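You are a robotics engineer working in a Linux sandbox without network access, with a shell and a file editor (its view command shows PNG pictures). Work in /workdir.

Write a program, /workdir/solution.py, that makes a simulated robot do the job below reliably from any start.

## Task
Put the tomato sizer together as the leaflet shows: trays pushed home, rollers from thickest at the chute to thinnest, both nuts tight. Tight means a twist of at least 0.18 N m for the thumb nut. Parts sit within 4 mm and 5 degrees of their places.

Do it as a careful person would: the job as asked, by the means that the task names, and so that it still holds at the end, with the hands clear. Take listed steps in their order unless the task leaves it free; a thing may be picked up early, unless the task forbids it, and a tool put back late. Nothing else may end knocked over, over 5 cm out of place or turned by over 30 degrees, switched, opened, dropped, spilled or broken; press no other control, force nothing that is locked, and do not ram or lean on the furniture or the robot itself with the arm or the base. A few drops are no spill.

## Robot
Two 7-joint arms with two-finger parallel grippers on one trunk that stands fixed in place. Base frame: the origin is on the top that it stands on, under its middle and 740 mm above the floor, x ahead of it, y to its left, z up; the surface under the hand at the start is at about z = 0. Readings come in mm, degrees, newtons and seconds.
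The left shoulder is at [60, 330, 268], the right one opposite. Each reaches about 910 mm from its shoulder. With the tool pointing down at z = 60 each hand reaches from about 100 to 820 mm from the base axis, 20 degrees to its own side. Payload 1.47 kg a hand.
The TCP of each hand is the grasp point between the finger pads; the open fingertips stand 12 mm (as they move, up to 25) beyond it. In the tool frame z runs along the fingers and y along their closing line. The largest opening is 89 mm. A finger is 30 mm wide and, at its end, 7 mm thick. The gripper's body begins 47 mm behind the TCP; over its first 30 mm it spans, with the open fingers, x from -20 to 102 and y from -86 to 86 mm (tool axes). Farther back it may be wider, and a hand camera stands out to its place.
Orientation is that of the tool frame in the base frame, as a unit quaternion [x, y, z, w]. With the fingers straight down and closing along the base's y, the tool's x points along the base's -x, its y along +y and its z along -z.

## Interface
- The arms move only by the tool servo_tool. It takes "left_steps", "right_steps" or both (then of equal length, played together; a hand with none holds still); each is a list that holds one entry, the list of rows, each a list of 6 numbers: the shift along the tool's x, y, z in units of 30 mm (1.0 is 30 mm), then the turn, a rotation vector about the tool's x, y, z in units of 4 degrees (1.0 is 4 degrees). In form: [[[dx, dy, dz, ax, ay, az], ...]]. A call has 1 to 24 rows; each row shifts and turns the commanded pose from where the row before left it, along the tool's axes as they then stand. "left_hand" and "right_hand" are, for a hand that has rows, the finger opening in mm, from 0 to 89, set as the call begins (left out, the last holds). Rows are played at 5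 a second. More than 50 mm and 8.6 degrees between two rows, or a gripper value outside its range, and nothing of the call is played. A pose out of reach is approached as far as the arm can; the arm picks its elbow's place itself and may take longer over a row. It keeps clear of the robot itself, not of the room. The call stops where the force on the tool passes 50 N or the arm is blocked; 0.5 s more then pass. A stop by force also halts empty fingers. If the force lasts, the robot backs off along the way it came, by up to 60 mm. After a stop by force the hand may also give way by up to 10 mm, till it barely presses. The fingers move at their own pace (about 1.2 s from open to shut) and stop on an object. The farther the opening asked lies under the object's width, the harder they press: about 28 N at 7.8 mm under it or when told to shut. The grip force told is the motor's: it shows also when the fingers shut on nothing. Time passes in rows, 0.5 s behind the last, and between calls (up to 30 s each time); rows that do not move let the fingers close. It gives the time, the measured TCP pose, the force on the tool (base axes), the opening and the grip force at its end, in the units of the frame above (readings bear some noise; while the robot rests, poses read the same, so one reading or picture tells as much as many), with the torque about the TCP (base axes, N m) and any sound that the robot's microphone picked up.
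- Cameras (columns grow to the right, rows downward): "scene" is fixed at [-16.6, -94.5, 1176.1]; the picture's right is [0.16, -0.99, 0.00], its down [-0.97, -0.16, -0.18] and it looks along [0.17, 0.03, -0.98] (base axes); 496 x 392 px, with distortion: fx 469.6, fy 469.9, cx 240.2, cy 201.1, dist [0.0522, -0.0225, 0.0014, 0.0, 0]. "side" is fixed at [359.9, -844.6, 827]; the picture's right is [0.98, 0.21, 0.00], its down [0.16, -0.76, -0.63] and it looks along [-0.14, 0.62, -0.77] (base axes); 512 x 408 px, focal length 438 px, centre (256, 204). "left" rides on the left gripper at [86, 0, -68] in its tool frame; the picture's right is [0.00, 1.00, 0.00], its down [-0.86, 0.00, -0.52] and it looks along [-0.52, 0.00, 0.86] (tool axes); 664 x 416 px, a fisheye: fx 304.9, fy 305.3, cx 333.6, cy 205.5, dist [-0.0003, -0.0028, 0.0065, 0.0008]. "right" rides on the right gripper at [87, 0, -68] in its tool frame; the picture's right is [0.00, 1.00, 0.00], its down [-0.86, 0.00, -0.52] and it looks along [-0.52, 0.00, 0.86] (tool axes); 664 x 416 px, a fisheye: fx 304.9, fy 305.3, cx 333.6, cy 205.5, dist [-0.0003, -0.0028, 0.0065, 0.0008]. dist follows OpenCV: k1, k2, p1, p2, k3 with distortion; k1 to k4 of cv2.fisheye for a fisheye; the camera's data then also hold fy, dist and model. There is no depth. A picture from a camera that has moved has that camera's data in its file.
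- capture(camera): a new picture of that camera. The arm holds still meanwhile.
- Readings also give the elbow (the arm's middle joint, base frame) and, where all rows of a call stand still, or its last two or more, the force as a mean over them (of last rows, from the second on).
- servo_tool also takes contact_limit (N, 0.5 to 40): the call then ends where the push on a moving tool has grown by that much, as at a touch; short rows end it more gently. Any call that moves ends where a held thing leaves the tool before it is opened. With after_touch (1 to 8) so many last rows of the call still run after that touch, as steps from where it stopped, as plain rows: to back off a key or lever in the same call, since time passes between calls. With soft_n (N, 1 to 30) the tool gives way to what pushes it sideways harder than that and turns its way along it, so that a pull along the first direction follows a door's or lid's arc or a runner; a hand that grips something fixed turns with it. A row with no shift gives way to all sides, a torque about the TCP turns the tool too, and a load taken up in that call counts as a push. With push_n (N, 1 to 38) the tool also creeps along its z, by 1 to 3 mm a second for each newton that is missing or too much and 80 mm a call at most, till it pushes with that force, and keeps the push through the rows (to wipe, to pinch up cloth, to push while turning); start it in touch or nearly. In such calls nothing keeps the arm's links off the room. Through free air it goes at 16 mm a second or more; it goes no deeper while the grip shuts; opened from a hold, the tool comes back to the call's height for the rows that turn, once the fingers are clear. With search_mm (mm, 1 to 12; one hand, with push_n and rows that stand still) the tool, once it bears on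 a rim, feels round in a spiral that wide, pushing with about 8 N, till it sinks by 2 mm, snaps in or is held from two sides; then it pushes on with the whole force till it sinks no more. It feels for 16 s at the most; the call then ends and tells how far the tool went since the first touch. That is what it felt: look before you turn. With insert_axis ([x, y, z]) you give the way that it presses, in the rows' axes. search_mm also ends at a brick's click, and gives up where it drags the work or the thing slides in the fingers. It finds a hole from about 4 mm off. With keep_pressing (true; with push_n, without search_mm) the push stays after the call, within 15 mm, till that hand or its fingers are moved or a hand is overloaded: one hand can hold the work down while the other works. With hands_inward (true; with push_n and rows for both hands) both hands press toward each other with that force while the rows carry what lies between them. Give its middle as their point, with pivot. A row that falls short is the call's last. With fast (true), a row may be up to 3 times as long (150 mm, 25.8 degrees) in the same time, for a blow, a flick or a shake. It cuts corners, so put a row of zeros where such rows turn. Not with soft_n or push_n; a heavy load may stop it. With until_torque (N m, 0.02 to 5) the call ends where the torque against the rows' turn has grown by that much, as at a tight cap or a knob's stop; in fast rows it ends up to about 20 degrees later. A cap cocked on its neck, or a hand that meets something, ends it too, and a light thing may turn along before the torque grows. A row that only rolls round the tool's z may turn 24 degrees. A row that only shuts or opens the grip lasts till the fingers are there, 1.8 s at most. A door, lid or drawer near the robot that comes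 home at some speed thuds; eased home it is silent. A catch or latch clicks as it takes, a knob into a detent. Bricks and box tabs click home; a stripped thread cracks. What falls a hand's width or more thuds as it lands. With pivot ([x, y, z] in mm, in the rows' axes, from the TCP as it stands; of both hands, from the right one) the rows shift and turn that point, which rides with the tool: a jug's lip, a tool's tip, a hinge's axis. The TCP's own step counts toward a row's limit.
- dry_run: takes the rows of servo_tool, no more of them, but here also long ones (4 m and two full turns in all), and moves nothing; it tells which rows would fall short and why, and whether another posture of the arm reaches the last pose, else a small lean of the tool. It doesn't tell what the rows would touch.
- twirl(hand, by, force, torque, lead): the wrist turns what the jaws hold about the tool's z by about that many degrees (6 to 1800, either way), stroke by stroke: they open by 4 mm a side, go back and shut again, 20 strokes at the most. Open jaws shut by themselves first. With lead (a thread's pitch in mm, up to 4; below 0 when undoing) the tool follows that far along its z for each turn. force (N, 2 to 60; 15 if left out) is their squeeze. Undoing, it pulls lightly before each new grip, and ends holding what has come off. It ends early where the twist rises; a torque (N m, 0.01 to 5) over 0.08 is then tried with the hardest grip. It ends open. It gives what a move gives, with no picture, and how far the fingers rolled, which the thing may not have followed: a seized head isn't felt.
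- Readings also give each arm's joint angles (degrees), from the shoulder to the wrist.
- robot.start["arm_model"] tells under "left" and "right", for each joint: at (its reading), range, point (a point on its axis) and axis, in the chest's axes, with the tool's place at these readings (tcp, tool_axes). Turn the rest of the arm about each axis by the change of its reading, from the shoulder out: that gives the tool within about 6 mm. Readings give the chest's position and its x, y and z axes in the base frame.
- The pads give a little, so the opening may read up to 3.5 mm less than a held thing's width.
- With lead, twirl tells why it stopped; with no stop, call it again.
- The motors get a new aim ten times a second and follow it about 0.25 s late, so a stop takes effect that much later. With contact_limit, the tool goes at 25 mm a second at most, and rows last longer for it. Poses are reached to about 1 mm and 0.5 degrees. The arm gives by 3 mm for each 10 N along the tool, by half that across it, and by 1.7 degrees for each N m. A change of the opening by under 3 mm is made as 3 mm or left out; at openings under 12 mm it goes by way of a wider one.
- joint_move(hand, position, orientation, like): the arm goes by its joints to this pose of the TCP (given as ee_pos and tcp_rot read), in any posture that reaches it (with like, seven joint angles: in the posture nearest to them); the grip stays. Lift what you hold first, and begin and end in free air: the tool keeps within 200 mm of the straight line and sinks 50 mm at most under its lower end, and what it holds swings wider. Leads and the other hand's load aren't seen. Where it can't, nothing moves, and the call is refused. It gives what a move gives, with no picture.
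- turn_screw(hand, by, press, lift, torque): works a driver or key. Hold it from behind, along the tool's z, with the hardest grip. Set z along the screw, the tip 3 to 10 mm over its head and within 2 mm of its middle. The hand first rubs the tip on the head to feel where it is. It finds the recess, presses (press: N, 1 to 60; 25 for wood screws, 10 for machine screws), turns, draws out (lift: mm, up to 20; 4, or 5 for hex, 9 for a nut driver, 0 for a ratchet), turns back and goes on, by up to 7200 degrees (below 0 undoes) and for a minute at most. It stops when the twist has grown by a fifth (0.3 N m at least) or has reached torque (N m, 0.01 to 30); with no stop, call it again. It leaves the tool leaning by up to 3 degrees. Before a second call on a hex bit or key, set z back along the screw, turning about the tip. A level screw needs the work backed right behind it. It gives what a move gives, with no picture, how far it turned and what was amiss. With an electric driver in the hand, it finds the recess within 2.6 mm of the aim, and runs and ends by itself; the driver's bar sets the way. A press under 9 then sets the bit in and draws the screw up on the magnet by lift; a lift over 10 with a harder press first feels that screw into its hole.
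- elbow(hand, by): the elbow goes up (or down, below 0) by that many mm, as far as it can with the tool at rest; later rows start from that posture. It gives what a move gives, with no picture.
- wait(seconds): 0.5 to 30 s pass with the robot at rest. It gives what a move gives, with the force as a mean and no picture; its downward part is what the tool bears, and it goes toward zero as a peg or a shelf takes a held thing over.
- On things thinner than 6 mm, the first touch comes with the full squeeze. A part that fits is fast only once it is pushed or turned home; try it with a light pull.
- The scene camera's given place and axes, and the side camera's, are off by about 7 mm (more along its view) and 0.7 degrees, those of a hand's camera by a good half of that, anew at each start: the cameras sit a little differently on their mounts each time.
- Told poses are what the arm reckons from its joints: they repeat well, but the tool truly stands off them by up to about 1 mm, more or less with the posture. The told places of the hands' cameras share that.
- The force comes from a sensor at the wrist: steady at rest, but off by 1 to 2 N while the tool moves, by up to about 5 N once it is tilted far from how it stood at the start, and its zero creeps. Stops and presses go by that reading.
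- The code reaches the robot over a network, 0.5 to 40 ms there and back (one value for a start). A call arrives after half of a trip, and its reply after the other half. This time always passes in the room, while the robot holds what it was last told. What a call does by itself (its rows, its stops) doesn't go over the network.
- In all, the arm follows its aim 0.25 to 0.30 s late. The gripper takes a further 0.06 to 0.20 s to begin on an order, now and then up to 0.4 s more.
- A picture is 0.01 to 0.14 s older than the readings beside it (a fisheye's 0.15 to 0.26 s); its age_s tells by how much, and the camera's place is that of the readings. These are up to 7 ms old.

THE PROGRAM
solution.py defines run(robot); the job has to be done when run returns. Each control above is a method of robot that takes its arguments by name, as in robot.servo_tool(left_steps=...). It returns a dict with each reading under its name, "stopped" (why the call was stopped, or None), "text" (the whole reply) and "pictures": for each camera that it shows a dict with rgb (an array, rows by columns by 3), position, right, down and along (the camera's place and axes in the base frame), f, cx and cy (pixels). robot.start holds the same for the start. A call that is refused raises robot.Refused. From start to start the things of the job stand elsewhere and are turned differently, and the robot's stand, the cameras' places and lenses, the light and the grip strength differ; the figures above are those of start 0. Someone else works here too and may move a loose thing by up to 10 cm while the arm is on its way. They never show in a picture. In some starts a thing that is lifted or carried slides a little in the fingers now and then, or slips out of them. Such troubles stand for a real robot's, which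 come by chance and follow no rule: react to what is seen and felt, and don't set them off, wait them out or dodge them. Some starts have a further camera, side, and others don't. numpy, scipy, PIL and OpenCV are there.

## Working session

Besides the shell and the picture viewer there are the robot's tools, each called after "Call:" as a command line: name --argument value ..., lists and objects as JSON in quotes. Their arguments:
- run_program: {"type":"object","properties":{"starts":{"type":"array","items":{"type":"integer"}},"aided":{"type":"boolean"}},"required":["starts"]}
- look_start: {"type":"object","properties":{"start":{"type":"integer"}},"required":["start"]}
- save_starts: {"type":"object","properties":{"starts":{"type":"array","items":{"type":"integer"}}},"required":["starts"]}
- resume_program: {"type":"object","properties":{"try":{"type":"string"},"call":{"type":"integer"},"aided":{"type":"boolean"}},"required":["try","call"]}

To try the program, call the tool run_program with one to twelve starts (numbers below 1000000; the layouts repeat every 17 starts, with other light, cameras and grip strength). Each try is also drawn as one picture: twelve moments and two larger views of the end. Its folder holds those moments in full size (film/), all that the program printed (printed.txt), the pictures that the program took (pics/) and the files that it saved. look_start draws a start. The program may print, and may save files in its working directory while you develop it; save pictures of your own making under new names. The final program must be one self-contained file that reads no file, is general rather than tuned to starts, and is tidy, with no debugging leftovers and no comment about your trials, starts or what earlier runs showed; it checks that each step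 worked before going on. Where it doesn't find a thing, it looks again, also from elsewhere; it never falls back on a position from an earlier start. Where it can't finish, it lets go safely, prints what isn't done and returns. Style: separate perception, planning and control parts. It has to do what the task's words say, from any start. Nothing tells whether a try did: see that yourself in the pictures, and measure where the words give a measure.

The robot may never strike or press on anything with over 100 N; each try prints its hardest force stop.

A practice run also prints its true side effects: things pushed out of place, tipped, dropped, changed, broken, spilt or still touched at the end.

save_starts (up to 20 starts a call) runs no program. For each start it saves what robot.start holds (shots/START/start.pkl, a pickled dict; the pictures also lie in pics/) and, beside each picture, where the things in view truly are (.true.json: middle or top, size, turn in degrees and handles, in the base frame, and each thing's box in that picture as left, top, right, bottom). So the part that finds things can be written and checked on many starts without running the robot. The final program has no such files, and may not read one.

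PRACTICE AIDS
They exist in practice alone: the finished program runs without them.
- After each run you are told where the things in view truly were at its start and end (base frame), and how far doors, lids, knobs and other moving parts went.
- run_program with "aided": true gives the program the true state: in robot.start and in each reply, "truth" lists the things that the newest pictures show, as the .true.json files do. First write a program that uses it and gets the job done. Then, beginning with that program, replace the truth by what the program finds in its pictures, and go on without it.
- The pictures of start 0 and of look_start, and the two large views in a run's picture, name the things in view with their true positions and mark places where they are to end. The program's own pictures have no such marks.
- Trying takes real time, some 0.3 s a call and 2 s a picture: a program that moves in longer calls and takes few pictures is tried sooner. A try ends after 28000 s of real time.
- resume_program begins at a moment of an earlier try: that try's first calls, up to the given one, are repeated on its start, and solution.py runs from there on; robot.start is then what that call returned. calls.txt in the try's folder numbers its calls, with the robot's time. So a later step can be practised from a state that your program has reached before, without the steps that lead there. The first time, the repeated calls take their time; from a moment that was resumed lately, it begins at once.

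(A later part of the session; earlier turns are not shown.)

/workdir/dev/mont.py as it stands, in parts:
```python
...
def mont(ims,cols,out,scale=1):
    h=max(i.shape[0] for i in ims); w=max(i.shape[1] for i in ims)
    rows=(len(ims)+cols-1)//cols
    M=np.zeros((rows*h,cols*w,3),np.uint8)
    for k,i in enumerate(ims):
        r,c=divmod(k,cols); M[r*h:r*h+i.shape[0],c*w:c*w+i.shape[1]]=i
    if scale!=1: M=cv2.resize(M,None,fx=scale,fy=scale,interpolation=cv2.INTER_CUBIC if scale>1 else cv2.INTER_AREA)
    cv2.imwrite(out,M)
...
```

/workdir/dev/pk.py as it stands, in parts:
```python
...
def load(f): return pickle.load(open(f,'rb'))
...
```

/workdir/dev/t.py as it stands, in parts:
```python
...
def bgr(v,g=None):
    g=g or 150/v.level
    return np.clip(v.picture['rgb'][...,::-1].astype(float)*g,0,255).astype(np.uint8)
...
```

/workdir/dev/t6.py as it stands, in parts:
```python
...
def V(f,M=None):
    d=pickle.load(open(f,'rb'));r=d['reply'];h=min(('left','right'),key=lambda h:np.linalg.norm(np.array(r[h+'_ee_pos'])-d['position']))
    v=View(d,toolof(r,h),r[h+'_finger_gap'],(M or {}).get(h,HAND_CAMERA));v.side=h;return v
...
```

```bash
cd /workdir && cat src/e_arm.py dev/gather.py dev/hook.py dev/t.py dev/t5.py
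```

```text
# =============================================================================
# Control
# =============================================================================

ROW_UNITS = np.array([30.0, 30.0, 30.0, 4.0, 4.0, 4.0])
MOST_ROWS = 24


class Arm:
    """One arm with its readings, its commanded pose and its camera."""

    def __init__(self, robot, side):
        self.robot, self.side = robot, side
        self.sign = 1 if side == "right" else -1
        self.shoulder = np.array(robot.start["arm_model"][side]["point"][0][:2])
        self.mount, self.calibrated = HAND_CAMERA, False
        self.read(robot.start)
        self.aim = self.pose

    def read(self, reply):
        self.reply = reply
        self.pose = shift(*reply[f"{self.side}_ee_pos"])
        self.pose[:3, :3] = Rotation.from_quat(reply[f"{self.side}_tcp_rot"]).as_matrix()
        self.force = np.array(reply[f"{self.side}_contact_force"])
        self.gap = reply[f"{self.side}_finger_gap"]
        self.roll = -180 - reply[f"{self.side}_joint angles"][6]

    def steps(self, poses):
        rows = [(six_of(inverse(a) @ b) / ROW_UNITS).tolist() for a, b in zip([self.aim] + poses, poses)]
        return {f"{self.side}_steps": [rows]}

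    def reaches(self, poses):
        try:
            return "fall short" not in self.robot.dry_run(**self.steps(poses))["text"]
        except self.robot.Refused:
            return False

    def play(self, poses, grip=None, **options):
        """Moves through the poses. Returns why the move was stopped, or None."""
        if grip is not None:
            options[f"{self.side}_hand"] = float(grip)
        for first in range(0, len(poses), MOST_ROWS):
            part = poses[first:first + MOST_ROWS]
            self.read(self.robot.servo_tool(**self.steps(part), **options))
            lag = six_of(inverse(self.pose) @ part[-1])
            slack = np.array([0.6, 0.6, 0.6, 0.33, 0.33, 0.33])
            self.aim = self.pose @ step(np.clip(lag, -slack, slack))
            if self.reply["stopped"] or "push_n" in options:
                self.aim = self.pose
                return self.reply["stopped"]
        return None

    def move(self, target, length=40.0, **options):
        return self.play(line(self.aim, target, length), **options)

    def look(self):
        self.read(self.robot.wait(seconds=0.5))
        picture = self.robot.capture(camera=self.side)["pictures"][self.side]
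        return View(picture, self.pose, self.gap, self.mount)

def polar(arm,t):
    v=t[:2,3]-arm.shoulder;yaw,lean=yaw_and_lean(t);az=bearing(v);return np.r_[np.hypot(*v),az,t[2,3],-178+wrap(arm.sign*(yaw-az)+178),lean]
def swing(arm,t,z):
    a=polar(arm,arm.aim);b=polar(arm,t);a[3]=arm.roll+wrap(a[3]-arm.roll)
    z=max(z,a[2],b[2]);up=shift(z=z-a[2])@arm.aim;a[2]=b[2]=z;P=[]
    n=int(max(abs(a[0]-b[0])/30,abs(a[1]-b[1])*max(a[0],b[0])/57/30,abs(b[1]-a[1]+arm.sign*(b[3]-a[3]))/6.5,abs(a[4:]-b[4:]).max()/4))+1
    for k in range(n):
        q=a+(b-a)*(k+1)/n;P.append(shift(*(arm.shoulder+q[0]*np.array([np.cos(np.radians(q[1])),np.sin(np.radians(q[1]))])),z)@turn(z=q[1]+arm.sign*q[3])@turn(*q[4:])@DOWN)
    return line(arm.aim,up,40)+P+line(P[-1],t,40)
def viewing(target,yaw,pitch,reach):
    return hand_pose(target,yaw,pitch)@shift(*-apply(HAND_CAMERA,[0,-.15*reach,reach]))
def attempt(arm,t,z=200,tag=''):
    w=polar(arm,t)[3]
    if not -348<w<-12: return False
    P=swing(arm,t,z);k=max(1,-(-len(P)//10));ok=arm.reaches(P[::-1][::k][::-1])
    if ok:
        s=arm.play(P);_LOG._log.append(('tag',tag,{}))
    return ok
def park(arm):
    az=-75*arm.sign
    attempt(arm,hand_pose([*(arm.shoulder+330*np.array([np.cos(np.radians(az)),np.sin(np.radians(az))])),320],az+180),320,'park') or print('NOPARK')
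def run(robot):
    arms=[Arm(robot,s) for s in('right','left')]
    for a in arms: park(a)
    vs=[View(robot.capture(camera=c)['pictures'][c]) for c in('scene','side') if c in robot.start['pictures']]
    vs+=[View(robot.start['pictures'][a.side]) for a in arms]
    r=[find_sizer(v) for v in vs];F=max(r,key=lambda e:e[0])[1]
    for a in arms:
        n=0
        for yaw,pitch,d in((-90,-25,200),(-45,0,220),(0,-25,200),(0,20,260),(45,-15,260),(90,-25,200),(135,0,260),(180,-25,200))[::-a.sign]:
            if attempt(a,viewing(apply(F,[0,0,78]),yaw,pitch,d),220,f'frame {yaw} {pitch}'): a.look();n+=1
        if a.side=='right':
            for yaw in (0,15,-15):
                if attempt(a,viewing(apply(F,[190,0,130]),yaw,20,330),250,'leaflet'): a.look();break
        for x,y in((-170,-280),(90,-280),(90,300),(-130,300)):
            p=apply(F,[x,y,0])
            if (p[1]<60)==(a.side=='right'):
                for yaw in (0,30,-30,180,90,-90):
                    if attempt(a,viewing(p,yaw,-25,400),300,f'survey {x} {y} {yaw}'): a.look();break
        park(a)


# ---- development logging (not part of the final file)
import pickle as _pickle, time as _time, traceback as _tb, sys as _sys
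np.set_printoptions(precision=1, suppress=True, linewidth=220)
_run = run


class _Log:
    def __init__(self, robot):
        self._robot, self.start, self.Refused, self._log = robot, robot.start, robot.Refused, []
        self._log.append(("start", {}, self._small(robot.start)))

    def _small(self, reply):
        reply = dict(reply)
        if reply.get("pictures"):
            reply["pictures"] = {k: {**p, "rgb": cv2.imencode(".png", p["rgb"])[1]} for k, p in reply["pictures"].items()}
        return reply

    def __getattr__(self, name):
        def call(**kw):
            try:
                reply = getattr(self._robot, name)(**kw)
            except self.Refused as e:
                self._log.append((name, kw, {"refused": str(e)}))
                print("   REFUSED", name, e)
                raise
            self._log.append((name, kw, self._small(reply)))
            return reply
        return call


def run(robot):
    log = _Log(robot)
    globals()["_LOG"] = log
    try:
        _run(log)
    except Exception:
        _tb.print_exc(file=_sys.stdout)
    finally:
        _pickle.dump(log._log, open("log.pkl", "wb"))
import sys,glob,json,time,pickle; sys.path.insert(0,'/workdir/dev')
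from mont import mont
from sol import *
np.set_printoptions(precision=2,suppress=True,linewidth=220)
def toolof(r,h):
    T=shift(*r[h+'_ee_pos']);T[:3,:3]=Rotation.from_quat(r[h+'_tcp_rot']).as_matrix();return T
def full(p): return {**p,'rgb':cv2.imdecode(p['rgb'],1)}
def views(run,want=None):
    L=pickle.load(open(f'/workdir/runs/{run}/log.pkl','rb'));out=[];tag='';last=L[0][2]
    for i,(n,kw,r) in enumerate(L):
        if n=='tag': tag=kw
        elif n=='capture':
            c=kw['camera']
            t=tag if c in('left','right') else c
            if want and not t.startswith(want): continue
            p=full(r['pictures'][c])
            v=View(p,toolof(last,c),last[c+'_finger_gap'],HAND_CAMERA) if c in('left','right') else View(p)
            v.side=c;v.tag=t;v.truth=r.get('truth');v.n=i;out.append(v)
        elif 'left_ee_pos' in r: last=r
    return out
def remount(v,m): v.mount=m;v.pose=v.tool@m;v._cache={}
def bgr(v,g=None):
    g=g or 150/v.level
    return np.clip(v.picture['rgb'][...,::-1].astype(float)*g,0,255).astype(np.uint8)
def draw(v,items,sc=2,g=None,mask=True,flip=True):
    im=bgr(v,g)
    if mask: im[v.usable()<.5]//=2;im[v.usable()<.5]+=np.uint8([40,0,40])
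    im=cv2.resize(im,None,fx=sc,fy=sc,interpolation=cv2.INTER_CUBIC)
    for m,T in items:
        P=m.edges((inverse(T)@v.pose)[:3,3])[0]
        for p in v.project(apply(T,P)): cv2.circle(im,tuple((np.clip((p+.5)*sc-.5,-99,9999)*16).astype(int).tolist()),16 if sc>1 else 10,(255,255,0) if getattr(m,'colour','')!='blue' else (0,255,255),-1,shift=4)
    return np.ascontiguousarray(im[::-1,::-1]) if flip and v.tool is not None else im
G=[r.split('/')[-1] for r in sorted(glob.glob('/workdir/runs/01[01]_*'),key=lambda r:int(r.split('start')[1]))]
FR={0:(350,-105),1:(398,-354),2:(403,45),3:(402,-152),4:(398,-151),5:(402,48),6:(397,-54),7:(400,-52),8:(400,-3),9:(402,-157),10:(398,-452),11:(353,-59),12:(401,-448),13:(396,-59),14:(396,-252),15:(400,-154),16:(350,-102)}
def layout(run): return int(run.split('start')[1])%17
from t import *
cal=pickle.load(open('dev/cal.pkl','rb'))
def truthpose(t):
    c=np.array(t['centre'],float)
    if 'tray' in t['name']: return shift(*c[:2])@turn(z=t['yaw']+90)@shift(14)
    if 'roller' in t['name']: return shift(*c)@turn(z=t['yaw']+90)
    return shift(*c[:2])@turn(z=t['yaw'])
if __name__=='__main__':
  E={};scenes={}
  for run in G:
    vs=views(run,('survey','leaflet'));false=[];t0=time.time();allt={}
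    S=Scene([(60,-330),(60,330)]);S.sizer=cal[run]['F']
    for v in vs:
        remount(v,cal[run].get(v.side+'2',cal[run][v.side]))
        for t in v.truth: allt[t['name'],tuple(np.round(t['centre'],-1))]=t
        if v.tag=='leaflet': S.leaflet=find_leaflet(v,S.sizer)
    for v in vs: S.notice(v)
    S.find_rack();ok=[]
    for th in S.loose:
        c=[t for t in allt.values() if (th.kind.name==t['name'] or th.kind.family=='tray'==t['name'][-4:]) and distance(truthpose(t),th.pose)<12]
        if c:
            e=six_of(inverse(truthpose(c[0]))@th.pose);e[5]=wrap(six_of(th.pose)[5]-six_of(truthpose(c[0]))[5],{'tray':360,'nut':1e-3}.get(th.kind.family,180))
            E.setdefault(th.kind.family,[]).append(e);ok.append(f'{th.kind.name.split()[0]} {th.support:.2f}')
        else: false.append((th.kind.name,(th.pose[:3,3]-cal[run]['F'][:3,3]).round().tolist(),round(th.support,2)))
    print(run,len(ok),round(time.time()-t0,1),*ok,'FALSE',false)
  for k,e in E.items(): e=np.array(e);print(k,e.mean(0),e.std(0),abs(e).max(0))
```

View /workdir/start0/pics/000_scene.png

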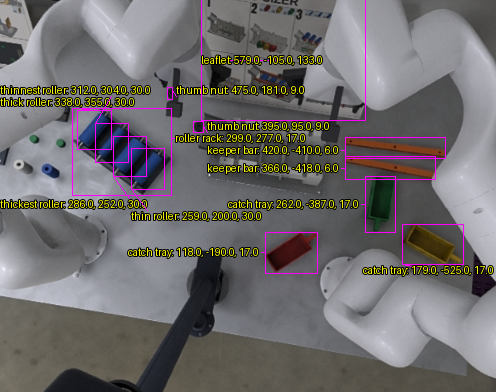

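```bash
cd /workdir && ls shots runs v | head -120; cat dev/lay.py dev/t6.py dev/mont.py; cat dev/lib0.py dev/ctl0.py
```

```text
runs:
002_start0
003_start0
004_start0
005_start0
006_start0
007_start0
008_start0
009_start0
010_start19
010_start27
011_start17
011_start18
011_start20
011_start22
011_start25
011_start28
011_start30
011_start31
011_start32

shots:
0
1
10
11
12
13
14
15
16
2
3
4
5
6
7
8
9

v:
a.png
m1.png
m2.png
import json,glob,numpy as np
for s in range(17):
    T={}
    for f in glob.glob(f'shots/{s}/pics/*.true.json'):
        for t in json.load(open(f))['things']: T[(t['name'],tuple(t['centre']))]=t
    print(s,[p.split('_')[-1][:-4] for p in glob.glob(f'shots/{s}/pics/*.png')],'; '.join(f"{k[0].replace('catch ','').replace('keeper ','').replace('thumb ','')} {k[1][0]:.0f},{k[1][1]:.0f},{t['yaw']:.0f}" for k,t in sorted(T.items()) if 'roller' not in k[0] or 'rack' in k[0]))
from t import *
import sol
from scipy.optimize import minimize
def V(f,M=None):
    d=pickle.load(open(f,'rb'));r=d['reply'];h=min(('left','right'),key=lambda h:np.linalg.norm(np.array(r[h+'_ee_pos'])-d['position']))
    v=View(d,toolof(r,h),r[h+'_finger_gap'],(M or {}).get(h,HAND_CAMERA));v.side=h;return v
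M={}
for h,fs in(('right',['fr0','fr3','fr6','fr9']),('left',['fl0','fl2','fl4'])):
    vs=[V(f'runs/004_start0/{f}.pkl') for f in fs];m=mount_by_fingers(vs)
    for v in vs: remount(v,m)
    M[h],F,s=calibrate(vs,shift(350,-105),[]);print(h,six_of(inverse(HAND_CAMERA)@M[h]),six_of(F),s)
pickle.dump(M,open('dev/m0.pkl','wb'))
def study(make,p0,items):
    # items: list of (pose guess, views, arg)
    p=np.array(p0,float)
    for it in range(4):
        A=[];B=[];S=[]
        for T0,vs,arg in items:
            k=make(p,arg);terms=[Term(v,k,lambda x,v=v:inverse(v.pose)@T0@step(x),k.colour) for v in vs]
            x=fit(terms,[5,5,.3,0,0,3],(8,5,3,2));S+=[t.support(x,1) for t in terms]
            for t in terms:
                e=t.errors(x);idx=[np.argmin(np.linalg.norm(k.samples[:,0]-q,axis=1)) for q in t.points];J=[];keep=t.points
                for j in range(len(p)):
                    q=p.copy();q[j]+=1e-3;k2=make(q,arg);t.points=k2.samples[idx,0];J.append((t.errors(x)-e)/1e-3)
                t.points=keep;A.append(np.array(J).T);B.append(e)
        A=np.vstack(A);B=np.concatenate(B);w=1/(1+B**2)
        p-=np.linalg.solve((A.T*w)@A+np.eye(len(p))*.5,(A.T*w)@B);print(p,np.mean(S).round(2),np.median(abs(B)).round(2))
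    return p
def tray(p,c):
    tab=(-p[5],-p[0]);samples=np.vstack([prism(rounded(p[0],p[1],p[2]),p[3],p[4],4),prism(rectangle(tab,(-p[6],p[6])),p[7],p[8],3)])
    return Kind('t','tray',c,samples,TRAYS[0].boxes,50)
if __name__=='__main__':
    vs=[V(f'runs/004_start0/tr{i}.pkl',M) for i in range(5)]+[V(f'runs/004_start0/bar{i}.pkl',M) for i in range(3)]
    tp=lambda x,y,a:shift(x,y)@turn(z=a+90)@shift(15)
    p=study(tray,[52.1,25.1,3,0,34.1,82.1,5.1,6,28.1],[(tp(262,-387,-93),vs,'green'),(tp(179,-525,-21),vs,'yellow')])
    def rol(p,d):
        s=prism(circle(d/2+p[1]),-p[0],p[0],4,turn(y=90));return Kind('r','roller','blue',s,ROLLERS[0].boxes,d)
    vr=[V(f'runs/004_start0/rack{i}.pkl',M) for i in range(8)]
    p2=study(rol,[42.1,0],[(shift(x,y,30)@turn(z=-27),vr,d) for x,y,d in((286,252,40),(338,355,34),(259,200,28),(312,304,22))])
    def bar(p,_): return Kind('b','bar','orange',prism(rectangle((-p[0],p[0]),(-p[1],p[1])),p[2],p[3],3),BAR.boxes,16)
    study(bar,[125,8,0,12.1],[(shift(366,-418)@turn(z=-92),vs,0),(shift(420,-410)@turn(z=-89),vs,0)])
    def nut(p,_): return Kind('n','nut','black',prism(circle(p[0]),p[1],p[2],3),NUT.boxes,28)
    vn=[V(f'runs/004_start0/nut{i}.pkl',M) for i in range(4)]
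    study(nut,[13.7,5,17],[(shift(475,181),vn,0),(shift(395,95),vn,0)])
    ims=[]
    for v in vs[:3]:
        th=refit(v,Thing(TRAYS[0],tp(262,-387,-93)),5);print(th.support,six_of(th.pose));ims.append(draw(v,[(th.kind,th.pose)],3)[200:1050,550:1450])
    for v in vr[:3]:
        th=refit(v,Thing(ROLLERS[0],shift(286,252,30)@turn(z=-27)),5);print(th.support,six_of(th.pose));ims.append(draw(v,[(th.kind,th.pose)],3)[200:1050,650:1550])
    mont(ims,3,'v/m2.png',.7)
import cv2,sys,numpy as np
def mont(ims,cols,out,scale=1):
    h=max(i.shape[0] for i in ims); w=max(i.shape[1] for i in ims)
    rows=(len(ims)+cols-1)//cols
    M=np.zeros((rows*h,cols*w,3),np.uint8)
    for k,i in enumerate(ims):
        r,c=divmod(k,cols); M[r*h:r*h+i.shape[0],c*w:c*w+i.shape[1]]=i
    if scale!=1: M=cv2.resize(M,None,fx=scale,fy=scale,interpolation=cv2.INTER_CUBIC if scale>1 else cv2.INTER_AREA)
    cv2.imwrite(out,M)
if __name__=='__main__':
    mont([cv2.imread(f) for f in sys.argv[4:]],int(sys.argv[2]),sys.argv[1],float(sys.argv[3]))
import numpy as np, cv2, pickle, time
from scipy.spatial.transform import Rotation as Rot
np.set_printoptions(precision=1,suppress=True,linewidth=200)
DOWN=np.array([[-1.,0,0],[0,1,0],[0,0,-1]])
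def rz(a): return Rot.from_euler('z',a,degrees=True).as_matrix()
def ry(a): return Rot.from_euler('y',a,degrees=True).as_matrix()
def rx(a): return Rot.from_euler('x',a,degrees=True).as_matrix()
class Bot:
    def __init__(s,robot):
        s.r=robot; s.last=robot.start; s.n=0
    def pose(s,h):
        return np.array(s.last[h+'_ee_pos'],float),Rot.from_quat(s.last[h+'_tcp_rot']).as_matrix()
    def rows(s,p0,R0,p1,R1,step=40,astep=8):
        rv=Rot.from_matrix(R0.T@R1).as_rotvec()
        n=max(1,int(np.ceil(max(np.linalg.norm(p1-p0)/step,np.degrees(np.linalg.norm(rv))/astep))))
        out=[];R=R0
        for i in range(n):
            out.append([*(R.T@(p1-p0)/n/30),*(np.degrees(rv)/n/4)])
            R=R@Rot.from_rotvec(rv/n).as_matrix()
        return [[float(x) for x in r] for r in out]
    def servo(s,h,rows,grip=None,**kw):
        for i in range(0,len(rows),24):
            a={h+'_steps':[rows[i:i+24]]}
            if grip is not None: a[h+'_hand']=grip
            s.last=s.r.servo_tool(**a,**kw)
            if s.last['stopped']: print('STOP',s.last['stopped']); break
        return s.last
    def go(s,h,p,R=None,grip=None,step=40,astep=8,v=True,**kw):
        p0,R0=s.pose(h); p=np.array(p,float)
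        if R is None: R=R0
        s.servo(h,s.rows(p0,R0,p,R,step,astep),grip,**kw)
        p1,R1=s.pose(h)
        if v: print(h,'t',s.last['time'],'at',p1,'err',p1-p,round(np.degrees(Rot.from_matrix(R.T@R1).magnitude()),2),'F',s.last[h+'_contact_force'],'gap',s.last[h+'_finger_gap'])
    def grip(s,h,g):
        s.servo(h,[[0]*6],g); print('grip',s.last[h+'_finger_gap'],s.last[h+'_grasp_force'],s.last[h+'_contact_force'])
    def shot(s,cam,name):
        c=s.r.capture(camera=cam)
        d=dict(c['pictures'][cam]); d['reply']={k:v for k,v in s.last.items() if k!='pictures'}; d['truth']=c.get('truth')
        pickle.dump(d,open(name+'.pkl','wb')); return d
    def look(s,h,target,dist,R,name,grip=None):
        al=R@np.array([-.517,0,.856]); c=np.array(target,float)-al*dist
        s.go(h,c-R@np.array([86,0,-68.]),R,grip=grip); s.last=s.r.wait(seconds=0.5); return s.shot(h,name)
class Bot2(Bot):
    def __init__(s,robot):
        super().__init__(robot); s.cmd={h:s.pose(h) for h in('left','right')}
    def go(s,h,p,R=None,grip=None,step=40,astep=8,v=True,tag='',**kw):
        p0,R0=s.cmd[h]; p=np.array(p,float)
        if R is None: R=R0
        s.servo(h,s.rows(p0,R0,p,R,step,astep),grip,**kw)
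        p1,R1=s.pose(h); s.cmd[h]=(p,R)
        if s.last['stopped'] or 'push_n' in kw or 'soft_n' in kw: s.cmd[h]=(p1,R1)
        if v: print(tag,'t',s.last['time'],'at',p1,'err',p1-p,np.degrees(Rot.from_matrix(R1@R.T).as_rotvec()),'F',s.last[h+'_contact_force'],s.last[h+'_ft_torque'],'gap',s.last[h+'_finger_gap'])
    def extra(s):
        std=('time','left_','right_','chest')
        return [l for l in s.last['text'].split('\n') if not l.startswith(std)]
import pickle
np.set_printoptions(precision=1,suppress=True,linewidth=200)
class A:
    def __init__(s,robot,side):
        s.robot=robot;s.side=side;s.sign=1 if side=='right' else -1;s.sh=np.array([60,-330*s.sign]);s.read(robot.start);s.aim=s.pose
    def read(s,r):
        s.reply=r;h=s.side;s.pose=shift(*r[h+'_ee_pos']);s.pose[:3,:3]=Rotation.from_quat(r[h+'_tcp_rot']).as_matrix()
        s.force=np.array(r[h+'_contact_force']);s.gap=r[h+'_finger_gap'];s.j=r[h+'_joint angles']
    def play(s,poses,grip=None,tag=None,free=True,**kw):
        for i in range(0,len(poses),24):
            c=poses[i:i+24];rows=[(six_of(inverse(a)@b)/[30,30,30,4,4,4]).tolist() for a,b in zip([s.aim]+c,c)]
            a={s.side+'_steps':[rows]}
            if grip is not None:a[s.side+'_hand']=grip
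            s.read(s.robot.servo_tool(**a,**kw));s.aim=c[-1]
            if s.reply['stopped'] or 'push_n' in kw or 'soft_n' in kw: s.aim=s.pose
            elif free:
                e=six_of(inverse(s.pose)@s.aim);lim=np.array([.6]*3+[.33]*3);s.aim=s.pose@step(np.clip(e,-lim,lim))
                if abs(e).max()>4: print('SHORT',e)
            if s.reply['stopped']: break
        if tag: s.show(tag,poses[-1])
    def show(s,tag,t=None):
        t=s.aim if t is None else t
        ex=[l[:230] for l in s.reply['text'].split('\n') if not l.startswith(('time','left_','right_','chest','left joints','right joints'))]
        print(tag,'t',s.reply['time'],np.round(s.j).astype(int) if tag[0]=='J' else '',s.pose[:3,3],'e',s.pose[:3,3]-t[:3,3],six_of(s.pose@inverse(t))[3:],'F',s.force,s.reply[s.side+'_ft_torque'],'gap',s.gap,s.reply[s.side+'_grasp_force'],[e.replace('the force on the tool changed by as much as was asked; the commanded pose now lies on the row\'s line, as far along as the tool got','touch') for e in ex])
    def go(s,t,length=40,**kw): s.play(line(s.aim,t,length),**kw)
    def by(s,x=0,y=0,z=0,length=40,**kw): s.go(shift(x,y,z)@s.aim,length,**kw)
    def grip(s,g,**kw): s.play([s.aim],g,free=False,**kw)
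    def polar(s,t):
        v=t[:2,3]-s.sh;yaw,lean=yaw_and_lean(t);az=bearing(v);return np.r_[np.hypot(*v),az,t[2,3],s.sign*(yaw-az),lean]
    def travel(s,t,z=200,**kw):
        a=s.polar(s.aim);b=s.polar(t);a[3]=-180-s.j[6]+wrap(a[3]+180+s.j[6]);b[3]=-178+wrap(b[3]+178)
        z=max(z,a[2],b[2]);P=[]
        up=shift(z=z-a[2])@s.aim;a[2]=z;b[2]=z
        n=int(max(abs(a[0]-b[0])/30,abs(a[1]-b[1])*max(a[0],b[0])/57/30,abs(b[1]-a[1]+s.sign*(b[3]-a[3]))/6.5,abs(a[4:]-b[4:]).max()/4))+1
        for k in range(n):
            q=a+(b-a)*(k+1)/n;P.append(shift(*(s.sh+q[0]*np.array([np.cos(np.radians(q[1])),np.sin(np.radians(q[1]))])),z)@turn(z=q[1]+s.sign*q[3])@turn(*q[4:])@DOWN)
        s.play(line(s.aim,up,40)+P+line(P[-1],t,40),**kw);s.go(t)
    def shot(s,name,cam=None):
        cam=cam or s.side
        s.read(s.robot.wait(seconds=.5));c=s.robot.capture(camera=cam);d=dict(c['pictures'][cam]);d['reply']={k:v for k,v in s.reply.items() if k!='pictures'};d['truth']=c.get('truth')
        pickle.dump(d,open(name+'.pkl','wb'))
```

```bash
cd /workdir && python dev/lay.py; ls runs/008_start0 runs/009_start0 runs/009_start0/pics; cat runs/009_start0/printed.txt | cut -c1-260 | head -70
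```

```text
0 ['scene', 'left', 'right', 'side'] tray 118,-190,42; tray 179,-525,-21; tray 262,-387,-93; bar 366,-418,-92; bar 420,-410,-89; leaflet 579,-105,-90; roller rack 299,277,-117; nut 395,95,100; nut 475,181,122
1 ['scene', 'left', 'right', 'side'] tray 203,-415,134; tray 238,-776,154; tray 297,-609,-89; bar 417,-622,-98; bar 480,-620,94; peel plate 425,225,-90; plate stand 425,225,-90; retaining cap 345,190,-90; roller rack 211,-30,-50; nut 439,-84,-82; nut 643,-34,125
2 ['scene', 'left', 'right', 'side'] tray 201,-246,-101; tray 227,-96,-99; tray 264,-367,-132; bar 405,-337,-93; bar 446,-304,-91; leaflet 591,58,-87; roller rack 223,270,-105; nut 557,415,-143; nut 587,341,25
3 ['scene', 'left', 'right', 'side'] tray 80,-499,-105; tray 198,-207,23; tray 343,-479,-14; bar 420,-462,-91; bar 475,-492,-90; leaflet 610,-175,-90; roller rack 243,189,-127; nut 473,47,103; nut 495,176,-45
4 ['scene', 'left', 'right', 'side'] tray 220,-467,63; tray 252,-316,53; tray 292,-624,-40; bar 420,-456,-85; bar 614,-536,-133; leaflet 621,-173,-87; roller rack 193,125,-106; nut 323,175,-98; nut 422,74,35
5 ['scene', 'left', 'right', 'side'] tray 171,-119,143; tray 198,-286,-112; tray 400,-244,-117; bar 338,-413,-11; bar 524,-348,-93; leaflet 606,23,-90; peel plate 425,625,-90; retaining cap 345,590,-90; roller rack 269,342,-65; nut 457,387,-148; nut 531,285,-97
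6 ['scene', 'left', 'right', 'side'] tray 161,-108,-135; tray 256,-358,-69; tray 343,-504,10; bar 433,-405,-83; bar 492,-313,-95; leaflet 629,-55,-90; roller rack 272,236,-74; nut 395,342,36; nut 429,163,133
7 ['scene', 'left', 'right', 'side'] tray 159,-193,152; tray 227,-510,-79; tray 314,-376,-103; bar 419,-382,-94; bar 513,-385,-71; leaflet 603,-33,-87; roller rack 242,246,-86; nut 342,186,83; nut 366,336,87
8 ['scene', 'left', 'right', 'side'] tray 134,-47,-144; tray 251,-298,91; tray 303,-431,81; bar 403,-318,-92; bar 547,-344,147; leaflet 624,-2,-92; roller rack 334,324,-85; nut 455,437,145; nut 457,203,172
9 ['scene', 'left', 'right', 'side'] tray 238,-189,29; tray 310,-572,-103; tray 312,-436,-118; bar 424,-502,-92; bar 567,-514,-137; leaflet 629,-155,-90; roller rack 208,149,-94; nut 390,139,-124; nut 439,211,127
10 ['scene', 'left', 'right', 'side'] tray 192,-828,-62; tray 192,-560,-73; tray 354,-751,93; bar 460,-761,-88; bar 501,-768,-89; peel plate 425,125,-90; plate stand 425,125,-90; retaining cap 345,90,-90; roller rack 204,-132,-77; nut 467,-205,-90; nut 511,-132,-165
11 ['scene', 'left', 'right', 'side'] tray 85,-104,-103; tray 211,-471,62; tray 219,-307,46; bar 382,-380,-104; bar 471,-368,86; leaflet 546,11,-92; roller rack 186,148,-109; nut 368,318,98; nut 406,226,-90
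12 ['scene', 'left', 'right', 'side'] tray 116,-714,-162; tray 252,-640,91; tray 342,-869,-139; bar 463,-767,-76; bar 569,-777,111; peel plate 425,125,-90; retaining cap 345,90,-90; roller rack 243,-123,-55; nut 412,-209,-140; nut 568,-112,41
13 ['scene', 'left', 'right', 'side'] tray 206,-208,111; tray 232,-315,86; tray 283,-450,77; bar 410,-360,-90; bar 576,-394,-134; leaflet 598,-59,-99; peel plate 425,525,-90; retaining cap 345,490,-90; roller rack 376,308,-77; nut 547,206,-57; nut 609,234,-99
14 ['scene', 'left', 'right', 'side'] tray 187,-518,-95; tray 219,-309,-164; tray 237,-699,57; bar 400,-572,-90; bar 588,-604,-145; leaflet 621,-260,-89; roller rack 186,-61,-97; nut 350,91,14; nut 481,55,147
15 ['scene', 'left', 'right', 'side'] tray 218,-332,-117; tray 247,-462,-99; tray 281,-569,-95; bar 444,-505,-88; bar 486,-289,-90; leaflet 621,-172,-92; retaining cap 345,390,-90; roller rack 240,166,-60; nut 448,130,54; nut 540,132,142
16 ['scene', 'left', 'right', 'side'] tray 104,-479,-103; tray 130,-179,-152; tray 207,-370,-71; bar 337,-446,-90; bar 466,-488,36; leaflet 567,-126,-89; roller rack 247,231,-120; nut 387,122,12; nut 558,194,-98
runs/008_start0:
calls.txt
film
film.png
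pics
printed.txt
r0.pkl
r1.pkl
r2.pkl
r3.pkl
solution.py
t0.pkl
t1.pkl
t2.pkl
t3.pkl
t4.pkl
t5.pkl

runs/009_start0:
b0.pkl
b1.pkl
b2.pkl
b3.pkl
b4.pkl
calls.txt
film
film.png
n0.pkl
n1.pkl
n2.pkl
n3.pkl
n4.pkl
n5.pkl
pics
printed.txt
solution.py

runs/009_start0/pics:
000_left.json
000_left.png
000_right.json
000_right.png
000_scene.json
000_scene.png
000_side.json
000_side.png
008_right.json
008_right.png
013_right.json
013_right.png
018_right.json
018_right.png
021_right.json
021_right.png
027_right.json
027_right.png
035_left.json
035_left.png
039_left.json
039_left.png
044_left.json
044_left.png
048_left.json
048_left.png
060_left.json
060_left.png
064_left.json
064_left.png
grip t 15.4  [ 366.1 -418.2   28.1] e [ 0.1 -0.2 -0.4] [0.  0.2 0.1] F [-0.6  0.3 -0.5] [0.05, -0.05, 0.03] gap 15.8 27.8 []
Jhover t 20.4 [ 54 -20 -11 154  -5  46 -42] [ 297.3 -104.2  134.4] e [-0.   0.9 -0.1] [ 0.  -0.3  0.1] F [-0.4  0.1 -1.2] [-0.02, -0.05, 0.0] gap 15.8 28.2 []
down t 23.9  [ 297.7 -104.8  127.3] e [ 0.4  0.3 23.8] [ 0.  -0.2 -0. ] F [-0.6  0.1  0.3] [-0.03, -0.06, -0.01] gap 15.8 28.2 ['stopped in row 6 (right hand): touch']
search t 30.9  [ 296.9 -107.4  105.8] e [ -0.8  -2.6 -21.5] [ 0.2 -0.2  0.1] F [-0.4 -0.3  0.9] [0.03, 0.0, 0.01] gap 15.8 27.7 ['the right tool went since the first touch: [-1.2, -2.9, -21.2]', 'stopped in row 3 (right hand): it sank and bears again, or is he
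open t 32.1  [ 297.3 -106.5  105.9] e [0.4 0.9 0.1] [0. 0. 0.] F [-0.4  0.1 -0.1] [-0.01, -0.07, -0.01] gap 25.7 0.0 []
grip t 47.7  [474.  180.5  29.1] e [-0.7 -0.3  0.1] [0.  0.4 0. ] F [ 0.  -0.4  0.3] [0.06, 0.01, 0.0] gap 28.1 27.2 []
Jhover t 53.3 [ 59  11   2 119   0  50 -28] [ 296.  -105.4  139.9] e [-1.3 -0.3  0.9] [-0.2  0.2 -0.1] F [ 0.2 -0.2 -0.1] [0.03, 0.03, 0.01] gap 28.1 28.1 []
down t 57.6  [ 298.3 -105.9  125.2] e [ 1.  -0.8  9.2] [-0.3  0.2 -0.1] F [ 2.8 -3.5 -0.6] [-0.03, 0.0, -0.02] gap 27.7 27.6 ['stopped in row 10 (left hand): touch']
press t 59.8  [ 298.4 -105.9  125.2] e [0.1 0.  0. ] [0. 0. 0.] F [0.3 0.1 7.1] [0.1, 0.02, -0.02] gap 27.7 27.9 []
Jtwirl t 122.0 [ 38  14  24 119  -7  49 -24] [ 298.3 -105.3  123.5] e [0. 0. 0.] [0. 0. 0.] F [-0.4 -0.5  0.1] [0.07, -0.06, 0.0] gap 41.6 0.1 ['fingers rolled: 900.0', 'strokes: 7']
['chest position: [-0.1, -0.1, 268.0]', 'chest axes: [[1.0, 0.0, 0.0], [0.0, 1.0, 0.0], [0.0, 0.0, 1.0]]', 'fingers rolled: 900.0', 'strokes: 7']
Jtwirl t 186.2 [ 33  15  30 119  -9  49 -23] [ 298.6 -105.4  122. ] e [0. 0. 0.] [0. 0. 0.] F [-0.3 -0.4  0. ] [0.06, -0.04, 0.0] gap 41.2 0.1 ['fingers rolled: 900.0', 'strokes: 7']
['chest position: [-0.1, -0.1, 268.0]', 'chest axes: [[1.0, 0.0, 0.0], [0.0, 1.0, 0.0], [0.0, 0.0, 1.0]]', 'fingers rolled: 900.0', 'strokes: 7']
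Jtwirl t 223.5 [ 36  14  26 119  -7  48  15] [ 298.5 -105.1  121.2] e [0. 0. 0.] [0. 0. 0.] F [-0.1 -0.2  0.2] [0.04, -0.02, 0.01] gap 41.2 0.1 ['fingers rolled: 366.0', 'strokes: 5', 'stopped: the twist at the wrist rose to the torque asked for']
['chest axes: [[1.0, 0.0, 0.0], [0.0, 1.0, 0.0], [0.0, 0.0, 1.0]]', 'fingers rolled: 366.0', 'strokes: 5', 'stopped: the twist at the wrist rose to the torque asked for']
Jtwirl t 235.9 [ 36  14  26 119  -8  49  10] [ 298.6 -105.4  121. ] e [0. 0. 0.] [0. 0. 0.] F [ 0.  -0.2  0. ] [0.02, 0.0, 0.0] gap 41.6 0.1 ['fingers rolled: 1.0', 'strokes: 2', 'stopped: the twist at the wrist rose to the torque asked for']
['chest axes: [[1.0, 0.0, 0.0], [0.0, 1.0, 0.0], [0.0, 0.0, 1.0]]', 'fingers rolled: 1.0', 'strokes: 2', 'stopped: the twist at the wrist rose to the torque asked for']
```

```bash
cd /workdir && cat runs/008_start0/printed.txt | cut -c1-230 | head -90; python -c "
import pickle
d=pickle.load(open('shots/0/start.pkl','rb'));print(d['arm_model']['right']);print(d.keys())"
```

```text
Jpre t 19.2 [-51 -44  42 168  29  62 145] [ 258.1 -387.    98.2] e [-0.9 -0.2  0.2] [-0.2 -0.   0.1] F [-0.5  0.1  0.3] [-0.02, -0.08, 0.01] gap 70.0 0.1 []
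Jhover t 39.8 [  73   -5  -16  154   12   37 -133] [213.1 -47.7  58.1] e [-0.1 -0.5 -0.9] [-0.1  0.2  0.4] F [-0.1  0.4 -0.3] [-0.05, -0.04, 0.01] gap 50.2 27.3 []
down t 44.2  [212.8 -47.3  42.9] e [-0.4 -0.1  2.9] [-0.1  0.1  0.4] F [-0.5 -0.2  0.8] [0.03, -0.1, 0.0] gap 50.2 27.0 ['stopped in row 10 (right hand): touch']
in t 45.5  [221.1 -47.1  42.8] e [-0.7  0.2 -0.1] [-0.   0.1 -0. ] F [-0.8  0.1  0. ] [-0.02, -0.13, 0.01] gap 50.2 27.3 []
in t 46.9  [230.5 -47.8  42.9] e [-0.3 -0.5  0. ] [-0.   0.1 -0. ] F [-0.5  0.   0.2] [0.0, -0.14, -0.01] gap 50.2 26.9 []
in t 48.3  [239.4 -47.3  43. ] e [-0.4  0.   0.1] [-0.   0.1 -0.1] F [-0.6  0.1  0. ] [0.0, -0.1, 0.0] gap 50.2 27.4 []
in t 49.6  [248.7 -46.7  42.9] e [-0.1  0.6  0. ] [-0.   0.1 -0. ] F [-0.6  0.4  0. ] [-0.07, -0.1, 0.01] gap 50.2 27.1 []
in t 50.8  [257.4 -47.6  43.1] e [-0.4 -0.3  0.2] [-0.   0.1 -0.1] F [-0.5  0.2 -0.2] [-0.04, -0.09, 0.0] gap 50.2 27.2 []
push t 60.4  [249.8 -47.2  41.7] e [-0.3 -0.  -0.3] [ 0.3  0.1 -0.1] F [-0.4  0.   0. ] [0.01, -0.06, -0.01] gap 26.1 0.0 []
push t 61.6  [257.7 -47.   41.7] e [-0.4  0.2 -0.3] [ 0.3  0.1 -0.1] F [-0.4 -0.3  0.2] [0.03, -0.04, -0.01] gap 26.1 0.0 []
push t 62.6  [260.9 -47.5  41.7] e [-1.2 -0.3 -0.3] [ 0.3  0.1 -0.1] F [-0.3  0.   0.2] [0.01, -0.05, -0.01] gap 26.1 0.0 []
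push t 63.5  [265.2 -47.   42.4] e [-0.9  0.1  0.4] [0.3 0.2 0. ] F [-0.5 -0.1 -0.1] [0.02, -0.07, -0.01] gap 26.1 0.1 []
push t 64.5  [267.8 -47.2  42.6] e [-2.3 -0.1  0.6] [0.3 0.2 0.2] F [-3.9 -0.6  1.2] [0.01, -0.01, -0.01] gap 26.1 0.1 []
push t 65.4  [268.  -47.4  42.5] e [-6.1 -0.3  0.5] [0.1 0.4 0.1] F [-12.4   0.    4.1] [0.02, 0.14, 0.01] gap 26.1 0.2 []
push t 66.4  [268.3 -47.3  42.6] e [-9.8 -0.2  0.6] [-0.   0.6  0.2] F [-21.4  -0.5   7.1] [0.03, 0.25, -0.06] gap 26.4 0.4 []
Jpark t 74.8 [  27  -58  -38  147  -32   86 -132] [ 297.7 -450.1  250.2] e [-2.3 -0.1  0.2] [-0.  -0.1 -0.2] F [-0.4 -0.1  0.2] [0.01, -0.07, -0.01] gap 88.4 0.0 []
Jrpre t 89.0 [-38 -68  62 166  58  75 128] [285.6 252.2 104.2] e [-0.4  0.2  0.2] [ 0.2  0.3 -0.1] F [ 0.3 -0.3 -0.2] [0.04, 0.04, 0.0] gap 56.1 0.1 []
grip t 94.2  [284.8 252.   43.7] e [-1.2  0.  -0.3] [ 0.1  0.2 -0.1] F [-0.4 -0.7 -0.1] [0.05, -0.09, -0.01] gap 39.3 27.8 []
Jhover t 108.5 [  40    7   10  130   -2   44 -128] [349.2 -21.6 110.7] e [ 0.  -0.6 -0.3] [-0.  0.  0.] F [-0.5 -0.8 -1.4] [0.14, -0.07, 0.0] gap 39.3 28.0 []
down t 114.0  [349.4 -20.7  83.4] e [0.2 0.3 2.4] [-0.   0.2  0.1] F [-0.2 -1.4  0.2] [0.06, 0.06, -0.01] gap 39.3 28.0 ['stopped in row 15 (left hand): touch']
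open t 115.0  [349.4 -20.7  83.3] e [ 0.   0.  -0.1] [0. 0. 0.] F [-0.1 -0.5 -0.1] [0.08, -0.02, 0.01] gap 48.5 0.1 []
{'at': [60.4, -31.33, -22.07, 114.48, -11.42, 94.91, -139.89], 'range': [[-175.0, 175.0], [-116.0, 118.0], [-175.0, 175.0], [-3.0, 181.0], [-175.0, 175.0], [-95.0, 178.0], [-175.0, 175.0]], 'point': [[60.0, -330.0, 0.0], [60.0, -330.0, 0.0], [-15.3, -462.5, 250.3], [22.4, -436.1, 275.6], [287.5, -231.0, 380.3], [287.5, -231.0, 380.3], [345.5, -182.0, 283.2]], 'axis': [[0.0, 0.0, 1.0], [-0.8695, 0.4939, 0.0], [-0.2568, -0.4521, 0.8542], [-0.6473, 0.7368, 0.1954], [0.7596, 0.6449, 0.0846], [-0.6471, 0.7624, -0.002], [0.0005, -0.0021, -1.0]], 'slides': [False, False, False, False, False, False, False], 'tcp': [345.6, -182.3, 133.4], 'tool_axes': [[-1.0, -0.0036, -0.0005], [-0.0036, 1.0, -0.0021], [0.0005, -0.0021, -1.0]]}
dict_keys(['stopped', 'text', 'time', 'left_ee_pos', 'left_tcp_rot', 'left_contact_force', 'left_ft_torque', 'left_finger_gap', 'left_grasp_force', 'left_joint angles', 'left_elbow', 'right_ee_pos', 'right_tcp_rot', 'right_contact_force', 'right_ft_torque', 'right_finger_gap', 'right_grasp_force', 'right_joint angles', 'right_elbow', 'chest position', 'chest axes', 'pictures', 'arm_model'])
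```

```bash
cd /workdir && tail -45 runs/008_start0/solution.py; echo -------; tail -32 runs/009_start0/solution.py; python - <<'E'
import sys;sys.path.insert(0,'dev')
from t import *
from t6 import V
M=pickle.load(open('dev/m0.pkl','rb'))
ims=[bgr(V(f'runs/{f}.pkl',M))[::-1,::-1] for f in ['008_start0/t0','008_start0/t1','008_start0/t2','008_start0/r1','008_start0/r2','009_start0/b1','009_start0/b2','009_start0/b4','009_start0/n1','009_start0/n2','009_start0/n3','009_start0/n5']]
mont(ims,3,'v/m1.png',.9)
E
```

```text
                if abs(e).max()>4: print('SHORT',e)
            if s.reply['stopped']: break
        if tag: s.show(tag,poses[-1])
    def show(s,tag,t=None):
        t=s.aim if t is None else t
        ex=[l[:230] for l in s.reply['text'].split('\n') if not l.startswith(('time','left_','right_','chest','left joints','right joints'))]
        print(tag,'t',s.reply['time'],np.round(s.j).astype(int) if tag[0]=='J' else '',s.pose[:3,3],'e',s.pose[:3,3]-t[:3,3],six_of(s.pose@inverse(t))[3:],'F',s.force,s.reply[s.side+'_ft_torque'],'gap',s.gap,s.reply[s.side+'_grasp_force'],[e.replace('the force on the tool changed by as much as was asked; the commanded pose now lies on the row\'s line, as far along as the tool got','touch') for e in ex])
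    def go(s,t,length=40,**kw): s.play(line(s.aim,t,length),**kw)
    def by(s,x=0,y=0,z=0,length=40,**kw): s.go(shift(x,y,z)@s.aim,length,**kw)
    def grip(s,g,**kw): s.play([s.aim],g,free=False,**kw)
    def polar(s,t):
        v=t[:2,3]-s.sh;yaw,lean=yaw_and_lean(t);az=bearing(v);return np.r_[np.hypot(*v),az,t[2,3],s.sign*(yaw-az),lean]
    def travel(s,t,z=200,**kw):
        a=s.polar(s.aim);b=s.polar(t);a[3]=-180-s.j[6]+wrap(a[3]+180+s.j[6]);b[3]=-178+wrap(b[3]+178)
        z=max(z,a[2],b[2]);P=[]
        up=shift(z=z-a[2])@s.aim;a[2]=z;b[2]=z
        n=int(max(abs(a[0]-b[0])/30,abs(a[1]-b[1])*max(a[0],b[0])/57/30,abs(b[1]-a[1]+s.sign*(b[3]-a[3]))/6.5,abs(a[4:]-b[4:]).max()/4))+1
        for k in range(n):
            q=a+(b-a)*(k+1)/n;P.append(shift(*(s.sh+q[0]*np.array([np.cos(np.radians(q[1])),np.sin(np.radians(q[1]))])),z)@turn(z=q[1]+s.sign*q[3])@turn(*q[4:])@DOWN)
        s.play(line(s.aim,up,40)+P+line(P[-1],t,40),**kw);s.go(t)
    def shot(s,name,cam=None):
        cam=cam or s.side
        s.read(s.robot.wait(seconds=.5));c=s.robot.capture(camera=cam);d=dict(c['pictures'][cam]);d['reply']={k:v for k,v in s.reply.items() if k!='pictures'};d['truth']=c.get('truth')
        pickle.dump(d,open(name+'.pkl','wb'))
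def run(robot):
    L=A(robot,'left');R=A(robot,'right');F=shift(349.3,-105,0)@turn(z=.1)
    L.travel(hand_pose([330,350,250],20))
    T=shift(262,-387,0)@turn(z=-3)@shift(15);G=hand_pose([-22+4,0,38],0,-10)
    R.travel(shift(z=60)@T@G,grip=70,tag='Jpre');R.shot('t0');R.go(T@G,15);R.grip(0);R.shot('t1')
    S=F@shift(-60-52-6,58,6)
    R.travel(shift(z=15)@S@G,160,tag='Jhover');R.shot('t2')
    R.go(shift(z=-4)@S@G,2,contact_limit=3,tag='down')
    for i in range(5): R.by(x=9,length=3,contact_limit=10,free=False,tag='in')
    R.shot('t3');R.grip(66);R.by(z=50);R.shot('t4')
    P=lambda x:F@hand_pose([x,58,20],0,10)@shift(15,0,-25)
    R.go(shift(z=50)@P(-135),grip=26);R.go(P(-135),15);R.go(P(-80),5,contact_limit=10,tag='push')
    for x in range(-72,-50,4):
        R.go(P(x),3,free=False,tag='push')
        if abs(R.force[0])>25: break
    R.go(P(-110));R.by(z=70,grip=89);R.shot('t5')
    R.travel(hand_pose([300,-450,250],-40),tag='Jpark')
    T=shift(286,252,30)@turn(z=-27);G=hand_pose([0,0,14])
    L.travel(shift(z=60)@T@G,grip=56,tag='Jrpre');L.shot('r0');L.go(T@G,15);L.grip(0,tag='grip');L.shot('r1')
    S=F@shift(0,84,72)
    L.travel(shift(z=25)@S@G,190,tag='Jhover');L.shot('r2');L.go(shift(z=-5)@S@G,2,contact_limit=4,tag='down');L.grip(48,tag='open');L.by(z=80);L.shot('r3')
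-------
    def travel(s,t,z=200,**kw):
        a=s.polar(s.aim);b=s.polar(t);a[3]=-180-s.j[6]+wrap(a[3]+180+s.j[6]);b[3]=-178+wrap(b[3]+178)
        z=max(z,a[2],b[2]);P=[]
        up=shift(z=z-a[2])@s.aim;a[2]=z;b[2]=z
        n=int(max(abs(a[0]-b[0])/30,abs(a[1]-b[1])*max(a[0],b[0])/57/30,abs(b[1]-a[1]+s.sign*(b[3]-a[3]))/6.5,abs(a[4:]-b[4:]).max()/4))+1
        for k in range(n):
            q=a+(b-a)*(k+1)/n;P.append(shift(*(s.sh+q[0]*np.array([np.cos(np.radians(q[1])),np.sin(np.radians(q[1]))])),z)@turn(z=q[1]+s.sign*q[3])@turn(*q[4:])@DOWN)
        s.play(line(s.aim,up,40)+P+line(P[-1],t,40),**kw);s.go(t)
    def shot(s,name,cam=None):
        cam=cam or s.side
        s.read(s.robot.wait(seconds=.5));c=s.robot.capture(camera=cam);d=dict(c['pictures'][cam]);d['reply']={k:v for k,v in s.reply.items() if k!='pictures'};d['truth']=c.get('truth')
        pickle.dump(d,open(name+'.pkl','wb'))
def run(robot):
    L=A(robot,'left');R=A(robot,'right');F=shift(349.3,-105,0)@turn(z=.1)
    L.travel(hand_pose([330,350,250],20))
    T=shift(366,-418,0)@turn(z=-92);G=hand_pose([0,0,28.5])
    R.travel(shift(z=50)@T@G,grip=36);R.shot('b0');R.go(T@G,15);R.grip(0,tag='grip');R.shot('b1')
    S=F@shift(-52,0,78)@turn(z=-90)
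    R.travel(shift(z=28)@S@G,150,tag='Jhover');R.shot('b2');R.go(shift(z=-3)@S@G,2,contact_limit=4,tag='down');R.shot('b3')
    if R.pose[2,3]>108: 
        R.play([R.aim]*3,push_n=8,search_mm=4,tag='search')
    R.grip(26,tag='open');R.by(z=70,grip=89);R.shot('b4')
    R.travel(hand_pose([300,-450,250],-70))
    T=shift(475,181,0)@turn(z=30);G=hand_pose([0,0,29])
    L.travel(shift(z=50)@T@G,grip=50);L.shot('n0');L.go(T@G,15);L.grip(0,tag='grip');L.shot('n1')
    S=F@shift(-52,0,90)@turn(z=90)
    L.travel(shift(z=20)@S@G,190,tag='Jhover');L.shot('n2');L.go(shift(z=-3)@S@G,2,contact_limit=3,tag='down');L.shot('n3')
    L.play([L.aim]*3,push_n=5,tag='press',free=False)
    for i in range(4):
        L.read(robot.twirl(hand='left',by=900,lead=1.0,torque=0.3));L.aim=L.pose;L.show('Jtwirl');print(L.reply['text'].split('\n')[-4:])
    L.by(z=60,grip=89);L.shot('n4')
    L.travel(F@hand_pose([-150,0,110],0,40));L.shot('n5')
right [ 3.93 -3.09  1.03 -0.16  0.12 -0.06] [ 349.27 -104.72    0.25    0.      0.      0.27] 0.8967640398550725
left [-3.75  0.49 -9.24 -0.5   0.42 -0.29] [ 350.63 -105.09    0.73    0.      0.      0.05] 0.8754208136360032
```

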